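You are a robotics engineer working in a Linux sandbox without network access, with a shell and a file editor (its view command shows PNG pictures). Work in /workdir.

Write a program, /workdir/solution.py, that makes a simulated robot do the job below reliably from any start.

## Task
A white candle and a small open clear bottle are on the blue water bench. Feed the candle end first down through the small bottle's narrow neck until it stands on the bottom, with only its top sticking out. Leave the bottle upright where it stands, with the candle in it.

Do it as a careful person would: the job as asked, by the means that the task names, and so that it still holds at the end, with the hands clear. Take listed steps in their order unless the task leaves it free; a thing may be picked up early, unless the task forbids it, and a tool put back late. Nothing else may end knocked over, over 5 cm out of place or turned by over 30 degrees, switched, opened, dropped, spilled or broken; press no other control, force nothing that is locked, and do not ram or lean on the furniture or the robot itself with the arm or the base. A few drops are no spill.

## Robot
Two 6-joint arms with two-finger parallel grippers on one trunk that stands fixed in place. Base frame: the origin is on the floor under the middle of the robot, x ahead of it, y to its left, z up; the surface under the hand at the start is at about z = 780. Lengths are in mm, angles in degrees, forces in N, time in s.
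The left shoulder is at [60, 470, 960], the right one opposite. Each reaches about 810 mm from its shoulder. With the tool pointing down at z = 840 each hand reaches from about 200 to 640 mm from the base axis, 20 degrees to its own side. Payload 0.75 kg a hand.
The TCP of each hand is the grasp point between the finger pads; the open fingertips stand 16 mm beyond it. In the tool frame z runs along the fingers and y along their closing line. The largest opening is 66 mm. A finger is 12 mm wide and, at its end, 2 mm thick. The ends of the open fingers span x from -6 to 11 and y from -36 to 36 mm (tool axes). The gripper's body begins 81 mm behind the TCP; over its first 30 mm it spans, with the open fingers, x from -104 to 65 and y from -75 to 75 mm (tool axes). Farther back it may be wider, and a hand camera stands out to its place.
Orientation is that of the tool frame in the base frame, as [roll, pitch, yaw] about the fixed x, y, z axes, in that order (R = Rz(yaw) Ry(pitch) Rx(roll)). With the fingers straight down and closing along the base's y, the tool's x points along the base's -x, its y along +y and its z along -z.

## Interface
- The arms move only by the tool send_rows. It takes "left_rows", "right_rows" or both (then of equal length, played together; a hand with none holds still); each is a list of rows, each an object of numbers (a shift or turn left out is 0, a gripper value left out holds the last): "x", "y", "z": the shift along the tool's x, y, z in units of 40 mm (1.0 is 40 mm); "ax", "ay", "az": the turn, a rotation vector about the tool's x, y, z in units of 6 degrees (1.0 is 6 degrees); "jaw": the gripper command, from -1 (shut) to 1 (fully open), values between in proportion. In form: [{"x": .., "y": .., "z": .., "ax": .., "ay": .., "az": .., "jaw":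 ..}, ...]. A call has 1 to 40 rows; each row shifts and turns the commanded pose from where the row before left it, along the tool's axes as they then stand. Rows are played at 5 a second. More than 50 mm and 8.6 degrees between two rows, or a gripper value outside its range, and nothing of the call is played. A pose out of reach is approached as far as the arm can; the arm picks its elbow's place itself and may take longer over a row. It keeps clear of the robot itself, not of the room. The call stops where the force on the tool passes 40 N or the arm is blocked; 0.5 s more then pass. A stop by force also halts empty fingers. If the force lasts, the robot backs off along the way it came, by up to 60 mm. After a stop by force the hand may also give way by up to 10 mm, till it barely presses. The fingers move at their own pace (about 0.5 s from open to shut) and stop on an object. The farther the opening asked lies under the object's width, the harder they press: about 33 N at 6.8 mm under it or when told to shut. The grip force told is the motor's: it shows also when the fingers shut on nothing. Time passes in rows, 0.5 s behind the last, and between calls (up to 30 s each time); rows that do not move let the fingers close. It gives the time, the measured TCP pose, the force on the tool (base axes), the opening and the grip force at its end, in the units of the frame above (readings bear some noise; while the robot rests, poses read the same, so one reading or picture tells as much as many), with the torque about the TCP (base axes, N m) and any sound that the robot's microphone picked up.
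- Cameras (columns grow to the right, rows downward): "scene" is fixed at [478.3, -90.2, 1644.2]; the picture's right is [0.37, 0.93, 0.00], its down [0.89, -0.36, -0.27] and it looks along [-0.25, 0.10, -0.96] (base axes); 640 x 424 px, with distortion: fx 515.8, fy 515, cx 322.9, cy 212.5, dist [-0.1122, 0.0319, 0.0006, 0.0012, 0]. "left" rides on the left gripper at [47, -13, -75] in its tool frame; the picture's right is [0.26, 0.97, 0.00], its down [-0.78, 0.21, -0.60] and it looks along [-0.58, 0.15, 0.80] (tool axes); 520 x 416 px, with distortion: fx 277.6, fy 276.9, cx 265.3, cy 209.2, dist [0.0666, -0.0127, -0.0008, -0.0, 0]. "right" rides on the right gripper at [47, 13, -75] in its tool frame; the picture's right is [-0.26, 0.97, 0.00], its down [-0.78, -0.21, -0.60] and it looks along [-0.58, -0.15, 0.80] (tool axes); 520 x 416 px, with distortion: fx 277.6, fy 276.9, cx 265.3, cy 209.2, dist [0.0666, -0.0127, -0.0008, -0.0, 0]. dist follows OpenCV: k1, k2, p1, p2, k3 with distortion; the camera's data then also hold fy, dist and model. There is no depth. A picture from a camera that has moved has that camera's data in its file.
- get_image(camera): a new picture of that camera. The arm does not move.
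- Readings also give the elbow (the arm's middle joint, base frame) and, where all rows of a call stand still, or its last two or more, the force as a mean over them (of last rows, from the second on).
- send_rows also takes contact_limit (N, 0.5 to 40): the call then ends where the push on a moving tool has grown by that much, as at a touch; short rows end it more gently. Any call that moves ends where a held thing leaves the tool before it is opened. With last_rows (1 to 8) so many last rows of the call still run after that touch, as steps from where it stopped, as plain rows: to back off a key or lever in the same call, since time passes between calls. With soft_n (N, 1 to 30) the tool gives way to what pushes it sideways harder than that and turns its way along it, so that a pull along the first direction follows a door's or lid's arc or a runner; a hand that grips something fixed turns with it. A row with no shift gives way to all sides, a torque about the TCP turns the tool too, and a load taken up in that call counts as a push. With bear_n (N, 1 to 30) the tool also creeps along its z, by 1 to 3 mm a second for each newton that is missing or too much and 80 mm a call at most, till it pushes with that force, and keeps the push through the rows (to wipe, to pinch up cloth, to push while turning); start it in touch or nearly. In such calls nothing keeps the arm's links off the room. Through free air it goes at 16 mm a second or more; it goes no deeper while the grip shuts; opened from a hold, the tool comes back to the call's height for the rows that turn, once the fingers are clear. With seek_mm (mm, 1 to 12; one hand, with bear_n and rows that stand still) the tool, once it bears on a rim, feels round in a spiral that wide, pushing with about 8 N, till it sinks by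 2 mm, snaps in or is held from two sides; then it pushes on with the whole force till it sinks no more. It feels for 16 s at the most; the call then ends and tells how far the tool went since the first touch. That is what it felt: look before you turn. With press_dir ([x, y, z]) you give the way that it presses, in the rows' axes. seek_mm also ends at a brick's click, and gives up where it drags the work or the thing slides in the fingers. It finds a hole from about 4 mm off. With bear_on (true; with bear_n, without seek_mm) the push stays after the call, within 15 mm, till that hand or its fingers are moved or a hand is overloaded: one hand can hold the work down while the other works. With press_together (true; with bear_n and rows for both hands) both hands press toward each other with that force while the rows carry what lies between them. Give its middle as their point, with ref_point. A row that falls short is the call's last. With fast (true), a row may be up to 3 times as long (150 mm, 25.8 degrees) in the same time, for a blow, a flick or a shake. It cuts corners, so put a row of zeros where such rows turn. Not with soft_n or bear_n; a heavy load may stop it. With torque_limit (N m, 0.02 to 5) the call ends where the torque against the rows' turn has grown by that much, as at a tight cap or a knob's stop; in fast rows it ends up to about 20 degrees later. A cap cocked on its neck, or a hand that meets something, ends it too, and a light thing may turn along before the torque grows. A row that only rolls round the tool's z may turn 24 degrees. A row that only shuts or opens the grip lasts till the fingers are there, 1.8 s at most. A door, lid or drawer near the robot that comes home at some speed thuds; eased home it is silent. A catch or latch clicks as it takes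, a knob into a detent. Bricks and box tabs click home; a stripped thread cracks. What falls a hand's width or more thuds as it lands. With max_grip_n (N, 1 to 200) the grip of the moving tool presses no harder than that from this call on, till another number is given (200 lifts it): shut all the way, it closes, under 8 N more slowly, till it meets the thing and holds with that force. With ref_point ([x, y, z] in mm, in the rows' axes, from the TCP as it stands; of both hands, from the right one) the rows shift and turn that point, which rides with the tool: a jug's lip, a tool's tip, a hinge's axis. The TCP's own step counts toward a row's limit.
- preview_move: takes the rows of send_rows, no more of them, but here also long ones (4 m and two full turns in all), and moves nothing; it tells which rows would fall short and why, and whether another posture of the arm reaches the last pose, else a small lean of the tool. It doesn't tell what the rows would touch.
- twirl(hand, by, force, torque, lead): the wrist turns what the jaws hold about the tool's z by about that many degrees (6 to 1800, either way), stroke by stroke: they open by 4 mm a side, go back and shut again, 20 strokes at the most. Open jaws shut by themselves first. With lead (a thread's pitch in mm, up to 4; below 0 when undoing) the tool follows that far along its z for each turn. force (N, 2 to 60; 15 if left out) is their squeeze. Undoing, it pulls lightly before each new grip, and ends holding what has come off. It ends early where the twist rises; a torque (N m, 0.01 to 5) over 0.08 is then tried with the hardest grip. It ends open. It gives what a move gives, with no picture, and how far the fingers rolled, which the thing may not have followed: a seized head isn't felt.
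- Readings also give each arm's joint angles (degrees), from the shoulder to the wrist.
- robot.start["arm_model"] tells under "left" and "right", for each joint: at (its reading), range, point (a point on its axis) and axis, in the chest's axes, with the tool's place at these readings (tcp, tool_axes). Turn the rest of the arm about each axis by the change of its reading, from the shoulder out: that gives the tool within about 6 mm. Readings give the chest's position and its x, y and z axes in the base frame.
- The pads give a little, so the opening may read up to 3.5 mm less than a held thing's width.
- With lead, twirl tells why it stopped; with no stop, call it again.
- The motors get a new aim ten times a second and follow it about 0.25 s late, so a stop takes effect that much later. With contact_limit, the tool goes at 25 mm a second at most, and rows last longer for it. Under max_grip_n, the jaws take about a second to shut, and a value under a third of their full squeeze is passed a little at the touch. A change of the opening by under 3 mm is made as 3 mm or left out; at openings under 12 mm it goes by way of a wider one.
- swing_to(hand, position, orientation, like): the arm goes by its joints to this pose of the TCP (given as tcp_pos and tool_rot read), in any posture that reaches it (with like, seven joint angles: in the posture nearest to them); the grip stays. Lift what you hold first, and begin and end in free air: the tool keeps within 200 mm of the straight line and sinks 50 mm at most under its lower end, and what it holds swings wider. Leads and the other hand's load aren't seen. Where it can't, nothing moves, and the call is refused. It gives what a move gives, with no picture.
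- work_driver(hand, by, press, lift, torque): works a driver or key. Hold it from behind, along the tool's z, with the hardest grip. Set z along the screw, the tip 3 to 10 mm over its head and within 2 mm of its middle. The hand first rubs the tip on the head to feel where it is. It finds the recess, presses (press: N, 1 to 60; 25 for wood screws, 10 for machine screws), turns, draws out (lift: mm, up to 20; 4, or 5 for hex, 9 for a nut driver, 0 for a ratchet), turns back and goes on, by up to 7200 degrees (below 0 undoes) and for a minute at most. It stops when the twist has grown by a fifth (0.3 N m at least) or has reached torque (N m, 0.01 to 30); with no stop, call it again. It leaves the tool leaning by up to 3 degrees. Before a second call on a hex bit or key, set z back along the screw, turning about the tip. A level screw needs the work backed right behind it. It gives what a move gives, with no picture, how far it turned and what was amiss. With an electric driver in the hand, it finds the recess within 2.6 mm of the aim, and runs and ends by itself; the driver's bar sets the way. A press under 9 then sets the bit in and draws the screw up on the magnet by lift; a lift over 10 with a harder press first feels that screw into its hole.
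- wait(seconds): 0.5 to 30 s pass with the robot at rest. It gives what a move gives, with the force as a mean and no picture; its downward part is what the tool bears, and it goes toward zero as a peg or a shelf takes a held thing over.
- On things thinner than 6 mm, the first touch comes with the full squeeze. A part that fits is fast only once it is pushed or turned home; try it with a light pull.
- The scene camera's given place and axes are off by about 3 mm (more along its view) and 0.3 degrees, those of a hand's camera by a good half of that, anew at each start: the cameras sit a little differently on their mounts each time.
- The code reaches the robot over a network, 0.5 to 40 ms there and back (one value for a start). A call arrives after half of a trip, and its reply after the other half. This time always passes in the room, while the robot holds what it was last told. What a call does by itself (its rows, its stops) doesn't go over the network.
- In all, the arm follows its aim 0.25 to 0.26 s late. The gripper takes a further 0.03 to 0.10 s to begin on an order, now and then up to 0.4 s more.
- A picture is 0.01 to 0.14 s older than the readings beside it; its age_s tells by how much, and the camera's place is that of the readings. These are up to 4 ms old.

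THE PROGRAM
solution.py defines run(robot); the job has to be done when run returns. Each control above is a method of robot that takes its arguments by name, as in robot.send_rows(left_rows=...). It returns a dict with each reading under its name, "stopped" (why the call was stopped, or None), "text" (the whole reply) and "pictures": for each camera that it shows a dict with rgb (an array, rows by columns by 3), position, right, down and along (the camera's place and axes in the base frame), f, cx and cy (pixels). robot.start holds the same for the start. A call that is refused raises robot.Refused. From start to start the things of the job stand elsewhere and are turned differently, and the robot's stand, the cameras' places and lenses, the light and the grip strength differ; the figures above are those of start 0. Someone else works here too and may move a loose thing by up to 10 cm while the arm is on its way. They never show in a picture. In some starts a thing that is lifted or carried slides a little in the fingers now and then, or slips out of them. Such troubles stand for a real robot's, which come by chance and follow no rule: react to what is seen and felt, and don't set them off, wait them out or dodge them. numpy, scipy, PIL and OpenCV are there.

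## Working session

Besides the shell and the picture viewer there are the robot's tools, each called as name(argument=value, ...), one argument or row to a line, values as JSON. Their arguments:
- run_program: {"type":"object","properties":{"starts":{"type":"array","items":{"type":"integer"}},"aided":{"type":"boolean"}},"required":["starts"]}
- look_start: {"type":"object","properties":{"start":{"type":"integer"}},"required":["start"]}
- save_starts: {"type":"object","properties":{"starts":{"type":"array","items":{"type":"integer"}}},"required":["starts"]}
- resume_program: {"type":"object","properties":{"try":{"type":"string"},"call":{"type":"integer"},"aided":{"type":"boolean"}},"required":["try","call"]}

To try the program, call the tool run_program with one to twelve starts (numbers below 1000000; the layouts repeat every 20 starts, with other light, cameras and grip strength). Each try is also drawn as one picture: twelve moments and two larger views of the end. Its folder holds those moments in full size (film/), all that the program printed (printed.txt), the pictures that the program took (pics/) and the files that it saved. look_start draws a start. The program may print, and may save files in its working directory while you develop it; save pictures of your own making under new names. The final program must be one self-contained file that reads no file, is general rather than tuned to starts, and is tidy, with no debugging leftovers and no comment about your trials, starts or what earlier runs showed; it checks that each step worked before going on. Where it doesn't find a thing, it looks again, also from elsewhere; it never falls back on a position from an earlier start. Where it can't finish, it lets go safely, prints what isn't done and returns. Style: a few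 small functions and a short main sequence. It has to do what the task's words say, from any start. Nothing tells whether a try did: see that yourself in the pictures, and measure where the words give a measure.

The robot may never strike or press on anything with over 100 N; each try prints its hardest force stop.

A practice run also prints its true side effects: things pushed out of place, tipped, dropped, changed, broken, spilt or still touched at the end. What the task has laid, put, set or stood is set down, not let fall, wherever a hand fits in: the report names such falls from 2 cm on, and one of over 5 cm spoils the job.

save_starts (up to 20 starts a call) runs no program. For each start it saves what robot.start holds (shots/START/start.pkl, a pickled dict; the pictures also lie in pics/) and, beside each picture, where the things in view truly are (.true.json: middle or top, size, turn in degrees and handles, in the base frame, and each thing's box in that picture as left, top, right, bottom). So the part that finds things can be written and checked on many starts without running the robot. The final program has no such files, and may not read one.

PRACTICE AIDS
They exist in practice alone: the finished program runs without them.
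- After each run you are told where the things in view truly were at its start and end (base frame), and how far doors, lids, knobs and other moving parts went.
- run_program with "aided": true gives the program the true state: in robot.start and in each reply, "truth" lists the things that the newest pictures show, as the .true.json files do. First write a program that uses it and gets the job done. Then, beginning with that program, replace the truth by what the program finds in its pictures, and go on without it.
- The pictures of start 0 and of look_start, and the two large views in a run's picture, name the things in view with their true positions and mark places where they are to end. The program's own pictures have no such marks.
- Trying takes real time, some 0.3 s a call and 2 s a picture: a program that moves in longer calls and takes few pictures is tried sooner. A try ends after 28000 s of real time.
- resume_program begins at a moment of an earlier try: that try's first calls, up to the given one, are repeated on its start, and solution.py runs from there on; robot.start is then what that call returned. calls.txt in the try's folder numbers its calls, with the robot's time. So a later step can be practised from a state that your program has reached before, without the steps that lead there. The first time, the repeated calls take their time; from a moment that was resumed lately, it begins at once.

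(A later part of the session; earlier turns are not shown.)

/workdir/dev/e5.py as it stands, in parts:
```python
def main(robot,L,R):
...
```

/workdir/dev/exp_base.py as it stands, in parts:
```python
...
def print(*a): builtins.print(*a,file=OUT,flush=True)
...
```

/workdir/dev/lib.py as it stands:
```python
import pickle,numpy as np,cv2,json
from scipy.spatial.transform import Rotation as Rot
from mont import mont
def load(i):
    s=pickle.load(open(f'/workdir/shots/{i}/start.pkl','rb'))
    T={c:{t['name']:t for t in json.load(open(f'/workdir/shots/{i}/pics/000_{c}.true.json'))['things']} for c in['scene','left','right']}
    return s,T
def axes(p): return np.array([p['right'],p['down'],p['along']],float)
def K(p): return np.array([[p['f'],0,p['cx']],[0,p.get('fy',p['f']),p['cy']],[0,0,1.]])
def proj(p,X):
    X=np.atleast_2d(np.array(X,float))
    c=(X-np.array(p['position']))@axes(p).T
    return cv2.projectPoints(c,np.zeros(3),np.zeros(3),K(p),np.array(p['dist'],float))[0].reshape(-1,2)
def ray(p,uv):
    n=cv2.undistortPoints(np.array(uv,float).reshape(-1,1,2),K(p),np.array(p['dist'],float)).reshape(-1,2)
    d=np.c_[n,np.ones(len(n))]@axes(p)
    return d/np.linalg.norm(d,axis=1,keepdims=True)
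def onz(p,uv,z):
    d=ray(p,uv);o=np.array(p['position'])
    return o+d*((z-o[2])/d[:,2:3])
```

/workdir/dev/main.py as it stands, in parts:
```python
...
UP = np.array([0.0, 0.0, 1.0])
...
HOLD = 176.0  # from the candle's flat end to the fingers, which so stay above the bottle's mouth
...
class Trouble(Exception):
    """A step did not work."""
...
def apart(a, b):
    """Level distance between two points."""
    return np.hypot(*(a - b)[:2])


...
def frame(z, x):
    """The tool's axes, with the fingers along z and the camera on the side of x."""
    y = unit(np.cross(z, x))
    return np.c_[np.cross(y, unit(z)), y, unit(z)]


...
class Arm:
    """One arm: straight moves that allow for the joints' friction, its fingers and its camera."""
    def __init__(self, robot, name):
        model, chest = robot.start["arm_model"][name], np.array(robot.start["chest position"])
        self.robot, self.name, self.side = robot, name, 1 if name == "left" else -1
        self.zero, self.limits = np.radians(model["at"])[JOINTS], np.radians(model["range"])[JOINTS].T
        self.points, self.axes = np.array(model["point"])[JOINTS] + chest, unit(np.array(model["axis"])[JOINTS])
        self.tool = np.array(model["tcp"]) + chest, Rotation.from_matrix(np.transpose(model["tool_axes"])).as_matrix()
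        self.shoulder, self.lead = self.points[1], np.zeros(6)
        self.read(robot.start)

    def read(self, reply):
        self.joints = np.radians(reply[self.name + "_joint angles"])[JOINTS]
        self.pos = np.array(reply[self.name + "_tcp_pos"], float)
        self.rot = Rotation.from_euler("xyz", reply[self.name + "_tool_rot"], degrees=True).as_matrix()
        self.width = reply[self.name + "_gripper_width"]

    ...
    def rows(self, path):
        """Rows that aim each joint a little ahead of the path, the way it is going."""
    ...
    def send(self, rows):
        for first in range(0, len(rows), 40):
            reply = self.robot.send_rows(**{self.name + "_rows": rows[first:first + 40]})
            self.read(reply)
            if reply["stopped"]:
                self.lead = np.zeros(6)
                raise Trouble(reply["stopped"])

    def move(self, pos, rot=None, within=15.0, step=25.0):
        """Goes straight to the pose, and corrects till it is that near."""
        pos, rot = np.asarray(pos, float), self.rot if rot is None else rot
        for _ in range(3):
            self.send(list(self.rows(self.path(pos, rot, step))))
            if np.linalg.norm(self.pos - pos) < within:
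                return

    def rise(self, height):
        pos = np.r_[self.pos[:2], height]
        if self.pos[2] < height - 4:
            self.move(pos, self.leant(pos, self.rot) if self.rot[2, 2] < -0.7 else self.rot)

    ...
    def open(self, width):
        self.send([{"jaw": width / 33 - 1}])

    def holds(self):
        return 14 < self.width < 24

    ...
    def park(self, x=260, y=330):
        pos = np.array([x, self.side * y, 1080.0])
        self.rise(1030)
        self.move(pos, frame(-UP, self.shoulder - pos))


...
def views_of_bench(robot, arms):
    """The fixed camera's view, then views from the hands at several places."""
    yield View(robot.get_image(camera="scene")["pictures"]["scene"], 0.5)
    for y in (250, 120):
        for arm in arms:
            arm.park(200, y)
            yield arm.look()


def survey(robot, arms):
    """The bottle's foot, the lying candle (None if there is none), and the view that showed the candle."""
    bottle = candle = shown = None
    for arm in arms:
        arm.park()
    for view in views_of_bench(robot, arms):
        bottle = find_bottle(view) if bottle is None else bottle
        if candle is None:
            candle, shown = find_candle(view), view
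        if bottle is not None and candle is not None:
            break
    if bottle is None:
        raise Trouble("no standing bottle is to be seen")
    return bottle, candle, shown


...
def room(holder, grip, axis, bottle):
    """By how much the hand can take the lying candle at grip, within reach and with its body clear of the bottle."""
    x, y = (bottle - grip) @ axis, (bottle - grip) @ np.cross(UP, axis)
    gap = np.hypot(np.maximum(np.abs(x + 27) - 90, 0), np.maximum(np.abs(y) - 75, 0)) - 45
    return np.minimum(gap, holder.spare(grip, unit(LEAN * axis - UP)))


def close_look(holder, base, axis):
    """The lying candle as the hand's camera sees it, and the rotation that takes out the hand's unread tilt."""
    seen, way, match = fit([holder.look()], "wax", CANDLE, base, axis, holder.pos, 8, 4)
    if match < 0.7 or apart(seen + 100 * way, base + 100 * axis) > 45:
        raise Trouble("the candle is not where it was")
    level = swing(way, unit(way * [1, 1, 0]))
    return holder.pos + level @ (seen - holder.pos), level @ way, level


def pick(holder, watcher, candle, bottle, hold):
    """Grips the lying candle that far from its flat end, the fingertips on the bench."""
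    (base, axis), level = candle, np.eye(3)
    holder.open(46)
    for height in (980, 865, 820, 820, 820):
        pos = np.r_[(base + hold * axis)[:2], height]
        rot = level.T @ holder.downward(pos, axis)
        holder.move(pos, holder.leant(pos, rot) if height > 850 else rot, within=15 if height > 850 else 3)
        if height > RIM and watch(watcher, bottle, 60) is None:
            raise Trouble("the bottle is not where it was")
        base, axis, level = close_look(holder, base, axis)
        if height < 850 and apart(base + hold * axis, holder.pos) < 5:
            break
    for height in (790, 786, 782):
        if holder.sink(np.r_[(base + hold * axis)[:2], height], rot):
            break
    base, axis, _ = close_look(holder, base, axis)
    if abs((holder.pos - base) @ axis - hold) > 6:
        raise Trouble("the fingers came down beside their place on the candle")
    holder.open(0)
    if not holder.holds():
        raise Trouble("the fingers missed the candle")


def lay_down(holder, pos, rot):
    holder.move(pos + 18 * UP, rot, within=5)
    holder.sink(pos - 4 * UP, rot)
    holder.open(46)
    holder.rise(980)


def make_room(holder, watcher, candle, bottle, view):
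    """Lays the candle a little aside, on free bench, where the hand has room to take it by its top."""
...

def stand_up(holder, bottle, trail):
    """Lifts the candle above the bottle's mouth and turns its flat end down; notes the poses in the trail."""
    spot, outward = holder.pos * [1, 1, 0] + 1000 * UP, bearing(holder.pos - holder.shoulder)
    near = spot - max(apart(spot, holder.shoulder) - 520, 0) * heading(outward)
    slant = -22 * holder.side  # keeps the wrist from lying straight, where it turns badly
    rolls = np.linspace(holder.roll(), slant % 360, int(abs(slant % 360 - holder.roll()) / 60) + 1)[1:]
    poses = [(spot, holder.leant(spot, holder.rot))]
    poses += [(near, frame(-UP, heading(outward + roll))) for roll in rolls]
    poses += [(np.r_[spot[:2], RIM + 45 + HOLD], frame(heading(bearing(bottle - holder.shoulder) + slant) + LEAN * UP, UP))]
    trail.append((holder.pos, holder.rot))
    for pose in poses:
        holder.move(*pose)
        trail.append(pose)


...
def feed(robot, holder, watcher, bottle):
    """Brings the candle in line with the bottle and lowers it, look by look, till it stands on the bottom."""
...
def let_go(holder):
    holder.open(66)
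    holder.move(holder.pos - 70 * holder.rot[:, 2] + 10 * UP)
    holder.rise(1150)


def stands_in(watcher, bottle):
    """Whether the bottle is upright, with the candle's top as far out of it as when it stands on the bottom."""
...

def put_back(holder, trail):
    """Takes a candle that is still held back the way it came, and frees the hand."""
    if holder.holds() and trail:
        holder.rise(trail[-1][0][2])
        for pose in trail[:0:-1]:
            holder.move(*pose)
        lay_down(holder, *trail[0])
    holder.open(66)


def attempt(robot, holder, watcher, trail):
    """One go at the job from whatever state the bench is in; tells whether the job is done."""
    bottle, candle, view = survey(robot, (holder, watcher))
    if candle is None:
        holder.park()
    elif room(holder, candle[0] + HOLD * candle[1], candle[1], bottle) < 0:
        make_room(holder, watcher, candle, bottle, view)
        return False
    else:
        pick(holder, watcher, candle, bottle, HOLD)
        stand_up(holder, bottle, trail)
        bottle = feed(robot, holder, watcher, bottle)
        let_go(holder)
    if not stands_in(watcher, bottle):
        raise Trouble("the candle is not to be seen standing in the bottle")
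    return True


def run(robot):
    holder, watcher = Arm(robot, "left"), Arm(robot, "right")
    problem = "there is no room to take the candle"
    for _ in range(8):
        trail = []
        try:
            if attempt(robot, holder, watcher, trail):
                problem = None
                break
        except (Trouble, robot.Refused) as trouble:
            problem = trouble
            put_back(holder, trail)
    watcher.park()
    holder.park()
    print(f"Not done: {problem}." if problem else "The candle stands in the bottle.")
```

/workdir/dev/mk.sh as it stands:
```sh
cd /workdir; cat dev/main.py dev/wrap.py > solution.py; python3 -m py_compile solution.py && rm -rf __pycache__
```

```bash
cd /workdir && ls && ls dev && cat dev/sm.py && cat dev/dbg.py && cat dev/show.py
```

```text
dev
pics
runs
shots
solution.py
start0
a1.py
a10.py
a11.py
a12.py
a13.py
a14.py
a15.py
a16.py
a17.py
a2.py
a3.py
a4.py
a5.py
a6.py
a7.py
a8.py
a9.py
dbg.py
e1.py
e2.py
e3.py
e4.py
e5.py
exp_base.py
find.py
kin.py
lib.py
m0.png
m1.png
m2.png
m3.png
main.py
mk.sh
mont.py
see.py
show.py
sm.py
v.png
v2.png
wrap.py
x1.py
z.png
z.py
z2.png
import sys,glob,re,pickle,numpy as np
# summary of a batch
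for d in sorted(glob.glob(f'/workdir/runs/{sys.argv[1]}_start*'),key=lambda d:int(d.split('start')[-1])):
    T=open(d+'/out.txt').read().splitlines()
    ms=[re.findall(r'[-\d.]+\)$',l)[0][:-1] for l in T if 'measure ->' in l]
    ws=[]
    for l in T:
        m=re.search(r'move l.* w ([\d.]+)',l)
        if m and float(m[1])<25 and (not ws or abs(float(m[1])-float(ws[-1]))>.35): ws.append(m[1])
    print(d.split('/')[-1],'|',' '.join(l.split()[-1] for l in T if '==' in l),'| q',' '.join(ms),'| w',' '.join(ws))
    for l in T:
        if 'TROUBLE' in l or 'Traceback' in l or '-> None' in l: print('      ',l[:150])
    b=[l for l in T if 'TRUTH school' in l]
    if len(b)>1: print('       bottle:',' ; '.join(x.replace('   TRUTH school','') for x in b[:8]))
from lib import *
from see import *
np.set_printoptions(precision=1,suppress=True,linewidth=170)
def log(run): return pickle.load(open(f'/workdir/runs/{run}/log.pkl','rb'))
def tr(r,n):
    for t in r.get('truth') or []:
        if t['name']==n: return t
def draw(view,items,size=300,text='',layer=None):
    P=[outline(pr,b,a,view.eye) for pr,b,a in items];uv=np.vstack([view.project(p) for p,n in P])
    uv=np.clip(uv,0,view.rgb.shape[1::-1]);c=(uv.min(0)+uv.max(0))/2;k=size/((uv.max(0)-uv.min(0)).max()+30)
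    M=np.array([[k,0,size/2-k*c[0]],[0,k,size/2-k*c[1]]])
    src=view.rgb[:,:,::-1] if layer is None else cv2.cvtColor(np.uint8(255*getattr(view,layer)),cv2.COLOR_GRAY2BGR)
    im=cv2.warpAffine(np.ascontiguousarray(src),M,(size,size),flags=cv2.INTER_CUBIC)
    for p,n in P:
        for q in view.project(p)*k+M[:,2]: cv2.circle(im,tuple(np.int32(np.clip(q,-999,999)*16)),12,(0,0,255),-1,cv2.LINE_AA,4)
    cv2.putText(im,text,(3,14),0,.5,(0,255,255),1);return im
import sys
from lib import *
def pics(run,sel,cols=3,out='dev/v.png',scale=1):
    L=pickle.load(open(f'/workdir/runs/{run}/log.pkl','rb'));ims=[]
    for i,(t,r) in enumerate(L):
        for c,p in (r.get('pictures') or {}).items():
            if sel(i,t,c):
                im=np.zeros((424,640 if c=='scene' else 520,3),np.uint8);a=np.array(p['rgb'])[:,:,::-1];im[:a.shape[0],:a.shape[1]]=a
                im=cv2.resize(im,(520,424)) if c=='scene' else im
                cv2.putText(im,f'{i} {t}',(5,20),0,.6,(0,255,255),2);ims.append(cv2.resize(im,None,fx=scale,fy=scale,interpolation=cv2.INTER_AREA))
    cv2.imwrite(out,mont(ims,cols))
if __name__=='__main__':
    pics(sys.argv[1],eval('lambda i,t,c:'+sys.argv[2]),int(sys.argv[3]) if len(sys.argv)>3 else 3,sys.argv[4] if len(sys.argv)>4 else 'dev/v.png',float(sys.argv[5]) if len(sys.argv)>5 else 1)
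```

```bash
cd /workdir && sed -n 278,308p dev/main.py; cat dev/x1.py; ls runs | tr '\n' ' '; cat runs/009_start18/out.txt | cut -c1-200 | head -80
```

```text
            self.read(reply)
            if reply["stopped"]:
                self.lead = np.zeros(6)
                raise Trouble(reply["stopped"])

    def move(self, pos, rot=None, within=15.0, step=25.0):
        """Goes straight to the pose, and corrects till it is that near."""
        pos, rot = np.asarray(pos, float), self.rot if rot is None else rot
        for _ in range(3):
            self.send(list(self.rows(self.path(pos, rot, step))))
            if np.linalg.norm(self.pos - pos) < within:
                return

    def rise(self, height):
        pos = np.r_[self.pos[:2], height]
        if self.pos[2] < height - 4:
            self.move(pos, self.leant(pos, self.rot) if self.rot[2, 2] < -0.7 else self.rot)

    def sink(self, pos, rot=None):
        """Goes gently to a pose that may lie a little beyond a touch; tells whether it was held up."""
        self.move(pos, rot, within=np.inf, step=5)
        return self.pos[2] > pos[2] + 3

    def open(self, width):
        self.send([{"jaw": width / 33 - 1}])

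    def holds(self):
        return 14 < self.width < 24

    def look(self):
        return View(self.robot.get_image(camera=self.name)["pictures"][self.name], 3.0)

def run(robot):
    L = Arm(robot, 'left'); L.lead = np.array([0, 1, 1, 0, -1, 0]) * PLAY * 0
    L.look(); p = L.pos; R = L.rot
    for dz in (8, 16, 24, 32, 40, 50, 60, 70, 80, 100, 120):
        try: L.move(p + dz * UP, R, step=5)
        except Trouble: L.look(); break
        _say([(t['centre'], t['yaw'], t['tilt']) for t in _LOG[-1][1]['truth'] if t['name'] == 'candle'])
        L.look()
002_start4 003_start0 004_start2 005_start2 006_start2 006_start23 006_start47 007_start1 007_start10 007_start12 007_start13 007_start16 007_start19 007_start3 007_start5 007_start6 007_start7 007_start8 007_start9 008_start16 008_start3 008_start5 009_start0 009_start1 009_start13 009_start14 009_start18 009_start19 009_start3 009_start6 009_start8 009_start9 010_start6 0 == survey
1    TRUTH school [301.0, 16.0, 860.0] -170.0 0
1 move l [ 344.2  237.9 1030. ] calls 1 err [-1.5  0.7 -1.3] [-0.1  0.   0. ] w 65.9 F [-0.9, 2.0, -10.0] t 1.4
2 move l [ 260.  330. 1080.] calls 1 err [ 0.6 -0.9  2.5] [-0.3 -0.5  0.1] w 65.9 F [9.5, -8.4, 6.6] t 3.5
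3 move r [ 260. -330. 1080.] calls 1 err [-2.  -2.3  1.6] [ 0.7 -0.3 -0.2] w 65.9 F [8.4, 7.7, 5.1] t 6.8
4    TRUTH candle [320.0, 170.0, 789.0] 0.0 90
4    find_bottle -> [308.6  12.7 780. ]
4    find_candle -> ([326.6 265.4 789. ] [   0. -100.    0.])
4 == make_room
4 == pick
6 move l [326.7 165.4 980. ] calls 1 err [ 0.5 -0.4 -7.1] [ 0.8  1.  -0.3] w 46.1 F [-9.1, 10.4, -2.4] t 13.1
7 move r [ 213.6 -151.8 1060. ] calls 1 err [ 1.3  2.1 -9.1] [-0.9  0.4 -0.1] w 65.9 F [-4.2, -11.8, -3.9] t 15.7
9    close_look -> ([311.4 264.1 788.1] [   3. -100.   -0.] M)
10 move l [314.5 164.1 865. ] calls 1 err [2.6 2.2 0.1] [-0.  -0.3  0.4] w 46.1 F [3.5, -2.8, 6.2] t 17.8
11    close_look -> ([314.5 270.5 786.8] [   5. -100.   -0.] M)
12 move l [319.1 170.7 820. ] calls 1 err [ 0.4  1.6 -0.4] [ 0.2 -0.2 -0.1] w 46.1 F [2.6, -4.0, 6.4] t 19.2
13    close_look -> ([315.8 275.4 786.5] [   5. -100.    0.] M)
14 move l [321.1 175.6 790. ] calls 1 err [-0.1 -4.6  8.5] [-0.5 -0.1 -0.2] w 47.4 F [0.3, 1.5, 26.4] t 21.6
15    close_look -> ([316.1 278.5 786.4] [   6. -100.    0.] M)
15 TROUBLE the fingers came down beside their place on the candle
15 == put_back
16 == survey
17 move l [ 329.4  171.7 1030. ] calls 1 err [ -4.6  -6.1 -10.9] [ 0.7  1.  -0.3] w 65.9 F [-0.6, 1.1, -10.0] t 25.6
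18 move l [ 260.  330. 1080.] calls 1 err [-0.6  1.1  6.8] [-0.5 -0.5 -0. ] w 65.9 F [8.5, -8.2, 6.4] t 30.9
19 move r [ 260. -330. 1080.] calls 1 err [-0.9 -2.1  5.6] [ 1.1 -0.6  0.2] w 65.9 F [9.3, 7.9, 5.5] t 33.5
20    find_bottle -> [308.7  12.9 780. ]
20    find_candle -> ([326.5 265.3 789. ] [   0. -100.    0.])
20 == make_room
20 == pick
22 move l [326.7 165.3 980. ] calls 1 err [ 0.5  0.3 -6.8] [1.1 0.9 0. ] w 46.1 F [-8.8, 11.3, -2.0] t 39.8
23 move r [ 213.7 -151.7 1060. ] calls 1 err [ 1.3  1.3 -6.2] [-1.2  0.1 -0.3] w 65.9 F [-4.8, -12.1, -4.3] t 42.3
25    close_look -> ([311.3 265.9 787.8] [   3. -100.   -0.] M)
26 move l [314.5 165.9 865. ] calls 1 err [ 2.7 -0.8 -1.4] [-0.3 -0.5 -0.2] w 46.1 F [3.7, -2.3, 6.4] t 44.4
27    close_look -> ([314.5 271.7 786.9] [   5. -100.    0.] M)
29 move l [319.2 171.8 820. ] calls 2 err [ 0.7  0.3 -1.2] [0.  0.  0.2] w 46.1 F [-0.2, -0.2, 4.4] t 47.0
30    close_look -> ([315.7 276.  786.2] [   5. -100.   -0.] M)
31 move l [321.  176.1 790. ] calls 1 err [ 0.4 -1.9  8.2] [-0.3 -0.  -0.1] w 47.4 F [1.3, -1.2, 24.8] t 49.2
32    close_look -> ([316.4 278.4 786.8] [   6. -100.    0.] M)
33 TROUBLE stopped in row 1 (left hand): the force on the tool passed its limit at 56 N (the readings are from after the stop); the commanded pose is now the measured one
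33 == put_back
34 == survey
35 move l [ 311.5  172.8 1030. ] calls 1 err [-0.2  0.6 -2.6] [ 0.2  0.4 -0.3] w 65.9 F [-1.0, 1.2, -9.7] t 53.9
36 move l [ 260.  330. 1080.] calls 1 err [-1.4  0.1  4.1] [-0.6 -0.5  0.2] w 65.9 F [9.0, -8.1, 5.8] t 59.3
37 move r [ 260. -330. 1080.] calls 1 err [-1.1 -3.6  3.2] [ 1.6 -0.4  0.2] w 65.9 F [9.8, 7.3, 5.0] t 61.8
38    TRUTH candle [310.0, 169.0, 789.0] 0.0 90
38    find_bottle -> [308.7  12.9 780. ]
38    find_candle -> ([317.1 265.1 789. ] [  -0. -100.    0.])
38 == make_room
38 == pick
40 move l [316.7 165.1 980. ] calls 1 err [ 0.5  0.6 -8.4] [ 1.1  0.9 -0.1] w 46.1 F [-9.4, 11.5, -2.5] t 68.1
41 move r [ 213.7 -151.7 1060. ] calls 1 err [ 2.8  1.8 -6.7] [-0.9  0.4 -0.4] w 65.9 F [-3.9, -11.4, -5.0] t 70.7
43    close_look -> ([302.1 263.  788.4] [   2. -100.    0.] M)
44 move l [304.6 163.  865. ] calls 1 err [ 1.6 -0.9  2.4] [-0.3 -0.  -0. ] w 46.1 F [2.8, -3.0, 7.4] t 72.8
45    close_look -> ([304.6 269.4 786.6] [   4. -100.    0.] M)
46 move l [308.7 169.4 820. ] calls 1 err [-0.4  0.6 -1. ] [ 0.1 -0.2  0.1] w 46.1 F [2.3, -3.8, 6.0] t 74.2
47    close_look -> ([306.1 274.8 786.2] [   5. -100.    0.] M)
49 move l [310.8 174.9 820. ] calls 2 err [-0.1  0.8 -2.8] [0.4 0.2 0.1] w 46.1 F [0.1, 0.6, 3.5] t 76.5
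50    close_look -> ([306.4 276.3 786.2] [   5. -100.   -0.] M)
51 move l [311.2 176.4 790. ] calls 1 err [ 0.5 -0.5  8.3] [-0.3 -0.  -0.3] w 47.4 F [-0.8, 4.4, 32.0] t 78.8
52    close_look -> ([307.2 277.5 786.3] [   5. -100.   -0.] M)
53 TROUBLE stopped in row 1 (left hand): the force on the tool passed its limit at 59 N (the readings are from after the stop); the commanded pose is now the measured one
53 == put_back
54 == survey
55 move l [ 305.1  176.4 1030. ] calls 1 err [-1.4  0.2 -1.1] [-0.2  0.1 -0.2] w 65.9 F [-1.5, 0.9, -9.7] t 83.2
56 move l [ 260.  330. 1080.] calls 1 err [-1.7 -1.2  2. ] [-0.4 -0.3  0.4] w 65.9 F [8.5, -8.3, 5.9] t 88.6
57 move r [ 260. -330. 1080.] calls 1 err [-0.7 -3.3  5. ] [ 1.3 -0.4  0. ] w 65.9 F [10.2, 6.6, 5.0] t 91.1
58    TRUTH candle [299.0, 169.0, 789.0] -1.0 90
58    find_bottle -> [308.7  12.9 780. ]
58    find_candle -> ([307.6 264.3 789. ] [  -2. -100.    0.])
58 == make_room
58 == pick
60 move l [305.9 164.3 980. ] calls 1 err [ 2.5  1.4 -8.7] [ 0.9  0.9 -0.3] w 46.1 F [-8.8, 11.4, -3.1] t 97.4
61 move r [ 213.7 -151.7 1060. ] calls 1 err [ 1.1  0.3 -4.5] [-1.   0.5 -0.3] w 65.9 F [-3.6, -11.3, -5.2] t 100.0
63    close_look -> ([292.1 263.7 789.3] [   1. -100.    0.] M)
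64 move l [293.5 163.7 865. ] calls 1 err [1.4 0.6 1. ] [ 0.1 -0.2  0.3] w 46.1 F [3.0, -2.1, 6.6] t 102.0
65    close_look -> ([295.3 268.2 787.7] [   3. -100.    0.] M)
67 move l [298.2 168.2 820. ] calls 2 err [-0.8 -1.4  2.3] [-0.3 -0.3  0.3] w 46.1 F [8.7, -10.6, -6.9] t 104.6
68    close_look -> ([296.3 274.2 786.5] [   4. -100.    0.] M)
69 move l [300.  174.2 820. ] calls 1 err [-0.7  0.2  0.8] [ 0.3  0.1 -0.2] w 46.1 F [10.6, -11.9, -5.6] t 105.8
70    close_look -> ([296.7 274.5 786.6] [   4. -100.   -0.] M)
```

```bash
cd /workdir && cat > dev/a18.py <<'E'
import glob,re,sys
for d in sorted(glob.glob('/workdir/runs/0*_start*')):
    if d.split('/')[-1][:3] not in sys.argv[1:]: continue
    try: T=open(d+'/out.txt').read().splitlines()
    except: continue
    for i,l in enumerate(T):
        m=re.search(r'move l \[\s*([-\d.]+)\s+([-\d.]+)\s+(790|786|782)\. *\].*err \[\s*([-\d.]+)\s+([-\d.]+)\s+([-\d.]+)\s*\].* w ([\d.]+) F (\[.*\])',l)
        if m:
            z=re.search(r'\(\[\s*[-\d.]+\s+[-\d.]+\s+([-\d.]+)',T[i-1]) if 'close_look' in T[i-1] else None
            print(d.split('/')[-1],m[1],m[2],'aim',m[3],'got %.1f'%(float(m[3])+float(m[6])),'errxy',m[4],m[5],'w',m[7],'F',m[8],'seen z',z and z[1])
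E
python3 dev/a18.py 008 009
```

```text
008_start16 373.3 167.4 aim 790 got 795.6 errxy 2.6 -0.9 w 45.0 F [-0.6, 2.2, 17.3] seen z 786.9
008_start16 379.5 134. aim 790 got 795.2 errxy 2. -1.1 w 45.0 F [7.5, -6.6, 16.1] seen z 785.6
008_start3 419.7 46.8 aim 790 got 795.8 errxy -0.7 -1.7 w 46.6 F [-13.6, 16.4, 9.9] seen z 784.
008_start5 324.3 2.1 aim 790 got 796.9 errxy 1. -0.4 w 45.5 F [4.6, -7.7, 12.1] seen z 783.4
009_start0 420. -4.6 aim 790 got 795.5 errxy 0.8 -0.5 w 45.6 F [-17.3, 20.7, 8.6] seen z 779.7
009_start1 422.6 53.4 aim 790 got 799.3 errxy -0.3 2.2 w 46.8 F [1.6, 1.4, 18.3] seen z 786.6
009_start13 367.4 36.9 aim 790 got 797.9 errxy 1.7 -1.4 w 44.8 F [5.9, -5.1, 17.6] seen z 786.2
009_start14 367.8 -6.3 aim 790 got 794.0 errxy 0.1 -1.4 w 46.1 F [-1.0, 0.8, 7.4] seen z 782.
009_start18 321.1 175.6 aim 790 got 798.5 errxy -0.1 -4.6 w 47.4 F [0.3, 1.5, 26.4] seen z 786.5
009_start18 321. 176.1 aim 790 got 798.2 errxy 0.4 -1.9 w 47.4 F [1.3, -1.2, 24.8] seen z 786.2
009_start18 311.2 176.4 aim 790 got 798.3 errxy 0.5 -0.5 w 47.4 F [-0.8, 4.4, 32.0] seen z 786.2
009_start18 300.3 174.6 aim 790 got 798.2 errxy -0.2 0.8 w 47.4 F [-1.6, 8.3, 34.8] seen z 786.6
009_start18 292.1 173.2 aim 790 got 798.4 errxy 1. -3.9 w 47.0 F [1.7, 0.6, 26.1] seen z 786.4
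009_start18 292.3 172.4 aim 790 got 798.4 errxy 1.2 -2.5 w 47.4 F [0.1, 1.9, 28.6] seen z 786.7
009_start18 285.7 172.4 aim 790 got 798.5 errxy 0.2 -0.2 w 47.0 F [0.4, 6.2, 35.9] seen z 787.
009_start18 273.9 171.5 aim 790 got 798.4 errxy 0.7 -1.1 w 47.4 F [0.1, 1.8, 29.9] seen z 787.4
009_start19 420.9 51.4 aim 790 got 794.5 errxy -1.7 -0.6 w 45.5 F [4.4, -4.6, 13.6] seen z 782.2
009_start3 420.3 46. aim 790 got 796.6 errxy -1.4 -1.6 w 46.6 F [3.4, -1.9, 14.5] seen z 783.9
009_start6 370.2 46.3 aim 790 got 797.2 errxy 1.9 -2.1 w 46.2 F [0.4, 3.3, 14.5] seen z 784.3
009_start6 367.1 44.4 aim 790 got 796.9 errxy 1.1 -1.7 w 46.6 F [6.1, -4.4, 17.6] seen z 783.7
009_start6 367.5 44.8 aim 790 got 796.7 errxy 0.6 -1.9 w 46.8 F [7.9, -8.2, 15.9] seen z 785.4
009_start8 322.8 44.4 aim 790 got 794.4 errxy 2.5 -0.4 w 45.6 F [4.4, -3.0, 12.9] seen z 780.8
009_start8 323.6 35.9 aim 790 got 794.3 errxy 0.5 -1.4 w 45.4 F [5.9, -8.3, 14.4] seen z 780.1
009_start9 372.4 47.3 aim 790 got 794.9 errxy 0.9 -0.8 w 46.3 F [8.3, -6.7, 14.8] seen z 783.5
009_start9 370.2 43. aim 790 got 794.7 errxy 0. -0.9 w 44.8 F [3.0, -2.2, 15.8] seen z 784.
```

```bash
cd /workdir && cat > dev/a19.py <<'E'
import json,glob,numpy as np
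for s in range(20):
    f=glob.glob(f'/workdir/shots/{s}/pics/*scene.true.json')[0]
    J=json.load(open(f)); T=J if isinstance(J,list) else J.get('things') or J.get('truth') or list(J.values())[0]
    g={t['name']:t for t in T}
    b=g['school water bottle'];c=g['candle']
    B=np.array(b['centre'][:2]);C=np.array(c['centre'][:2])
    print(s,B,C,c['yaw'],'dL %.0f dR %.0f'%(np.linalg.norm(B-[60,470]),np.linalg.norm(B-[60,-470])), 'c-b',C-B)
print([ (t['name'],t.get('centre'),t.get('size')) for t in T])
E
python3 dev/a19.py
```

```text
0 [ 391. -156.] [420.  70.] 0.0 dL 708 dR 456 c-b [ 29. 226.]
1 [399. -67.] [420. 120.] 0.0 dL 635 dR 527 c-b [ 21. 187.]
2 [ 370. -103.] [370. 120.] 0.0 dL 651 dR 480 c-b [  0. 223.]
3 [402. -97.] [420. 120.] 0.0 dL 662 dR 506 c-b [ 18. 217.]
4 [326.  -7.] [320. 170.] 0.0 dL 546 dR 534 c-b [ -6. 177.]
5 [ 337. -138.] [320.  70.] 0.0 dL 668 dR 432 c-b [-17. 208.]
6 [383. -97.] [370. 120.] 0.0 dL 653 dR 493 c-b [-13. 217.]
7 [365. -93.] [370. 120.] 0.0 dL 640 dR 485 c-b [  5. 213.]
8 [ 330. -103.] [320. 120.] 0.0 dL 633 dR 456 c-b [-10. 223.]
9 [369. -93.] [370. 120.] 0.0 dL 642 dR 487 c-b [  1. 213.]
10 [ 407. -142.] [420. 120.] 0.0 dL 704 dR 477 c-b [ 13. 262.]
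11 [379. -47.] [370. 170.] 0.0 dL 607 dR 530 c-b [ -9. 217.]
12 [ 393. -102.] [370.  70.] 0.0 dL 662 dR 496 c-b [-23. 172.]
13 [ 341. -105.] [370. 120.] 0.0 dL 640 dR 461 c-b [ 29. 225.]
14 [ 357. -173.] [370.  70.] 0.0 dL 708 dR 420 c-b [ 13. 243.]
15 [ 382. -107.] [370.  70.] 0.0 dL 661 dR 485 c-b [-12. 177.]
16 [343.  15.] [370. 170.] 0.0 dL 536 dR 562 c-b [ 27. 155.]
17 [433. -73.] [420. 120.] 0.0 dL 659 dR 545 c-b [-13. 193.]
18 [301.  16.] [320. 170.] 0.0 dL 514 dR 542 c-b [ 19. 154.]
19 [ 426. -150.] [420. 120.] 0.0 dL 720 dR 486 c-b [ -6. 270.]
[('candle', [420.0, 120.0, 789.0], [21.0, 18.0, 200.0]), ('school bottle', None, [45.0, 45.0]), ('school water bottle', [426.0, -150.0, 860.0], [66.0, 66.0, 160.0]), ('urn tap lever', [535.0, -290.0, 953.0], None), ('bottle cap', [400.0, -220.0, 788.0], [46.0, 46.0, 16.0]), ('urn heat dial', [582.0, -230.0, 831.0], None), ('hand-wash bucket tap', [595.0, 370.0, 1009.0], None), ('catch basin', [520.0, 370.0, 815.0], [230.0, 224.0, 71.0]), ('bottled water with its pump', [707.0, 40.0, 960.0], [220.0, 286.0, 360.0]), ('urn', [665.0, -290.0, 975.0], [311.0, 279.0, 391.0])]
```

View /workdir/start0/pics/000_scene.png

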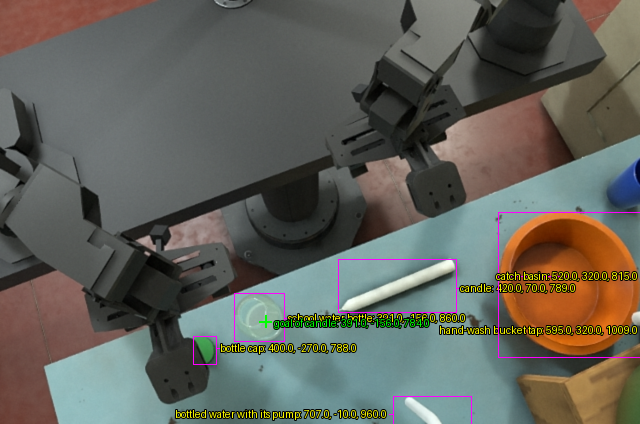

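```bash
cd /workdir && cp dev/main.py dev/main_v1.py && python3 - <<'E'
s=open('dev/main.py').read()
def rep(a,b):
    global s
    assert s.count(a)==1,(s.count(a),a)
    s=s.replace(a,b)
rep('''        """Goes gently to a pose that may lie a little beyond a touch; tells whether it was held up."""
        self.move(pos, rot, within=np.inf, step=5)
        return self.pos[2] > pos[2] + 3
''','''        """Goes gently to a pose that may lie beyond a touch; if it is held up, it stops pressing and says so."""
        self.move(pos, rot, within=np.inf, step=5)
        short = self.pos[2] - pos[2]
        if short > 3:
            self.move(self.pos + short * UP, within=np.inf)
        return short > 3
''')
rep("if match < 0.7 or apart(seen + 100 * way","if match < 0.5 or apart(seen + 100 * way")
rep("for height in (790, 786, 782):","for height in (793, 789, 785, 781):")
rep('''def pick(holder, watcher, candle, bottle, hold):
    """Grips the lying candle that far from its flat end, the fingertips on the bench."""''','''def pick(holder, watcher, candle, bottle, hold):
    """Grips the lying candle that far from its flat end, the fingertips at the bench; begins the hand's trail."""''')
rep('''    if abs((holder.pos - base) @ axis - hold) > 6:''','''    if abs((holder.pos - base) @ axis - hold) > (6 if hold == HOLD else 15):''')
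rep('''        raise Trouble("the fingers missed the candle")
''','''        raise Trouble("the fingers missed the candle")
    holder.trail = [(holder.pos, holder.rot)]
''')
rep("self.shoulder, self.lead = self.points[1], np.zeros(6)","self.shoulder, self.lead, self.trail = self.points[1], np.zeros(6), []")
rep('''def stand_up(holder, bottle, trail):
    """Lifts the candle above the bottle's mouth and turns its flat end down; notes the poses in the trail."""''','''def stand_up(holder, bottle):
    """Lifts the candle above the bottle's mouth and turns its flat end down."""''')
rep('''    trail.append((holder.pos, holder.rot))
    for pose in poses:
        holder.move(*pose)
        trail.append(pose)
''','''    for pose in poses:
        holder.move(*pose)
        holder.trail.append(pose)
''')
rep('''def put_back(holder, trail):
    """Takes a candle that is still held back the way it came, and frees the hand."""
    if holder.holds() and trail:
        holder.rise(trail[-1][0][2])
        for pose in trail[:0:-1]:
            holder.move(*pose)
        lay_down(holder, *trail[0])
    holder.open(66)
''','''def put_back(holder):
    """Takes a candle that is still held back the way it came, and frees the hand."""
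    if holder.holds() and holder.trail:
        holder.rise(holder.trail[-1][0][2])
        for pose in holder.trail[:0:-1]:
            holder.move(*pose)
        lay_down(holder, *holder.trail[0])
    holder.open(66)
''')
rep("def attempt(robot, holder, watcher, trail):","def attempt(robot, holder, watcher):")
rep("stand_up(holder, bottle, trail)","stand_up(holder, bottle)")
rep('''        trail = []
        try:
            if attempt(robot, holder, watcher, trail):''','''        try:
            if attempt(robot, holder, watcher):''')
rep("put_back(holder, trail)","put_back(holder)")
open('dev/main.py','w').write(s)
E
sh dev/mk.sh; cat runs/010_start6/out.txt | cut -c1-200; sed -n 1,30p runs/009_start6/out.txt | cut -c1-220
```

```text
1    TRUTH candle [368.0, 119.0, 789.0] -1.0 90
1    TRUTH school [383.0, -97.0, 860.0] 70.0 0
2 move l [367.3  41.8 804.7] calls 1 err [ 0.3  1.4 -7.7] [ 0.4 -0.1 -0.2] w 19.5 F [-7.5, 9.0, -4.1] t 21.9
2 [([369.0, 120.0, 790.0], -1.0, 90)]
3    TRUTH candle [369.0, 120.0, 790.0] -1.0 90
5 TROUBLE stopped in row 6 (left hand): the held thing left the tool; the commanded pose is now the measured one
6    TRUTH candle [367.0, 118.0, 789.0] 0.0 90
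0 == survey
1    TRUTH school [383.0, -97.0, 860.0] 70.0 0
1 move l [ 260.  330. 1080.] calls 1 err [-0.4  0.4  1.7] [-0.8 -0.3  0.1] w 65.9 F [9.9, -9.0, 5.4] t 3.0
2 move r [ 260. -330. 1080.] calls 1 err [-0.7 -1.1  1.2] [ 0.6 -0.4 -0.2] w 65.9 F [10.3, 8.9, 5.7] t 5.5
3    TRUTH candle [370.0, 120.0, 789.0] 0.0 90
3    find_bottle -> [385.3 -90.3 780. ]
3    find_candle -> ([371.1 227.8 789. ] [   0. -100.   -0.])
3 == pick
5 move l [371.3  51.8 980. ] calls 1 err [  0.5  -0.1 -10.3] [ 1.3  0.4 -0. ] w 46.1 F [-15.2, 20.0, -6.6] t 11.8
6 move r [ 290.3 -254.8 1060. ] calls 1 err [-0.6 -1.6 -5. ] [-1.2  0.8  0.1] w 65.9 F [-8.8, -8.8, -5.6] t 13.7
8    close_look -> ([374.4 221.7 789.4] [  -3. -100.    0.] M)
9 move l [369.5  45.8 865. ] calls 1 err [-1.2 -0.7  1.5] [-0.3  0.1 -0.3] w 46.1 F [3.6, -4.4, 6.3] t 15.8
10    close_look -> ([375.1 221.2 786. ] [  -3. -100.   -0.] M)
11 move l [370.1  45.3 820. ] calls 1 err [ 0.2  2.  -1.1] [0.5 0.2 0.3] w 46.1 F [-3.3, 4.5, 5.2] t 17.2
12    close_look -> ([375.6 222.2 784.3] [  -3. -100.   -0.] M)
13 move l [370.2  46.3 790. ] calls 1 err [ 1.9 -2.1  7.2] [-0.4 -0.7 -0.2] w 46.2 F [0.4, 3.3, 14.5] t 19.3
14    close_look -> ([376.4 223.  779.8] [  -4. -100.   -0.] M)
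15 == stand_up
16 TROUBLE stopped in row 6 (left hand): the held thing left the tool; the commanded pose is now the measured one
16 == put_back
17 == survey
18 move l [ 367.8   43.1 1030. ] calls 1 err [-0.6  1.1 -4.2] [ 0.4  0.4 -0.1] w 65.9 F [-18.0, 22.8, -11.5] t 26.3
19 move l [ 260.  330. 1080.] calls 1 err [-1.4  1.   1.7] [-1.1 -0.7  0. ] w 65.9 F [8.9, -7.4, 4.9] t 31.4
20 move r [ 260. -330. 1080.] calls 1 err [-1.7 -1.1  4.6] [ 1.1 -1.1  0. ] w 65.9 F [10.5, 8.4, 6.0] t 33.4
21    TRUTH candle [369.0, 118.0, 789.0] -1.0 90
21    find_bottle -> [385.5 -90.2 780. ]
21    find_candle -> ([371.7 226.3 789. ] [  -2. -100.   -0.])
21 == pick
23 move l [368.6  50.3 980. ] calls 1 err [ 0.5 -0.8 -7.7] [1.  0.7 0.2] w 46.1 F [-15.3, 20.9, -6.6] t 39.6
24 move r [ 290.5 -254.8 1060. ] calls 1 err [ 0.6 -1.  -4.9] [-0.9  0.9 -0.3] w 65.9 F [-8.5, -9.4, -6.1] t 41.5
```

```bash
cd /workdir && python3 - <<'E'
s=open('dev/main.py').read()
def rep(a,b):
    global s
    assert s.count(a)==1,(s.count(a),a)
    s=s.replace(a,b)
i=s.index('def attempt(')
s=s[:i]+'''def attempt(robot, left, right):
    """One go at the job, from whatever state the bench is in."""
    bottle, candle, view = survey(robot, (left, right))
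    holder, watcher = (left, right) if apart(bottle, left.shoulder) < 740 else (right, left)
    if candle is not None:
        if room(holder, candle[0] + HOLD * candle[1], candle[1], bottle) < 0:
            make_room(holder, watcher, candle, bottle, view)
            raise Trouble("the candle lay where the hand had no room to take it by its top")
        pick(holder, watcher, candle, bottle, HOLD)
        stand_up(holder, bottle)
        bottle = feed(robot, holder, watcher, bottle)
        let_go(holder)
    if not stands_in(watcher, bottle):
        raise Trouble("the candle is not to be seen standing in the bottle")


def trouble_with(step, *args):
    """Runs the step, and gives the trouble that it ran into, if any."""
    try:
        step(*args)
    except Trouble as trouble:
        return trouble
    return None


def run(robot):
    arms = Arm(robot, "left"), Arm(robot, "right")
    for _ in range(8):
        trouble = trouble_with(attempt, robot, *arms)
        if trouble is None:
            break
        for arm in arms:
            trouble_with(put_back, arm)
    for arm in arms:
        trouble_with(arm.park)
    print(f"Not done: {trouble}." if trouble else "The candle stands in the bottle.")
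'''
rep('''            reply = self.robot.send_rows(**{self.name + "_rows": rows[first:first + 40]})
''','''            try:
                reply = self.robot.send_rows(**{self.name + "_rows": rows[first:first + 40]})
            except self.robot.Refused as refusal:
                raise Trouble(refusal) from refusal
''')
rep('''    if bottle is None:
        raise Trouble("no standing bottle is to be seen")
    return bottle, candle, shown
''','''    for arm in arms:
        arm.park()
    if bottle is None:
        raise Trouble("no standing bottle is to be seen")
    return bottle, candle, shown
''')
rep('''        self.rise(1030)
        self.move(pos, frame(-UP, self.shoulder - pos))
''','''        if np.linalg.norm(self.pos - pos) > 20:
            self.rise(1030)
            self.move(pos, frame(-UP, self.shoulder - pos))
''')
open('dev/main.py','w').write(s)
E
sh dev/mk.sh
```

```text
(no output)
```

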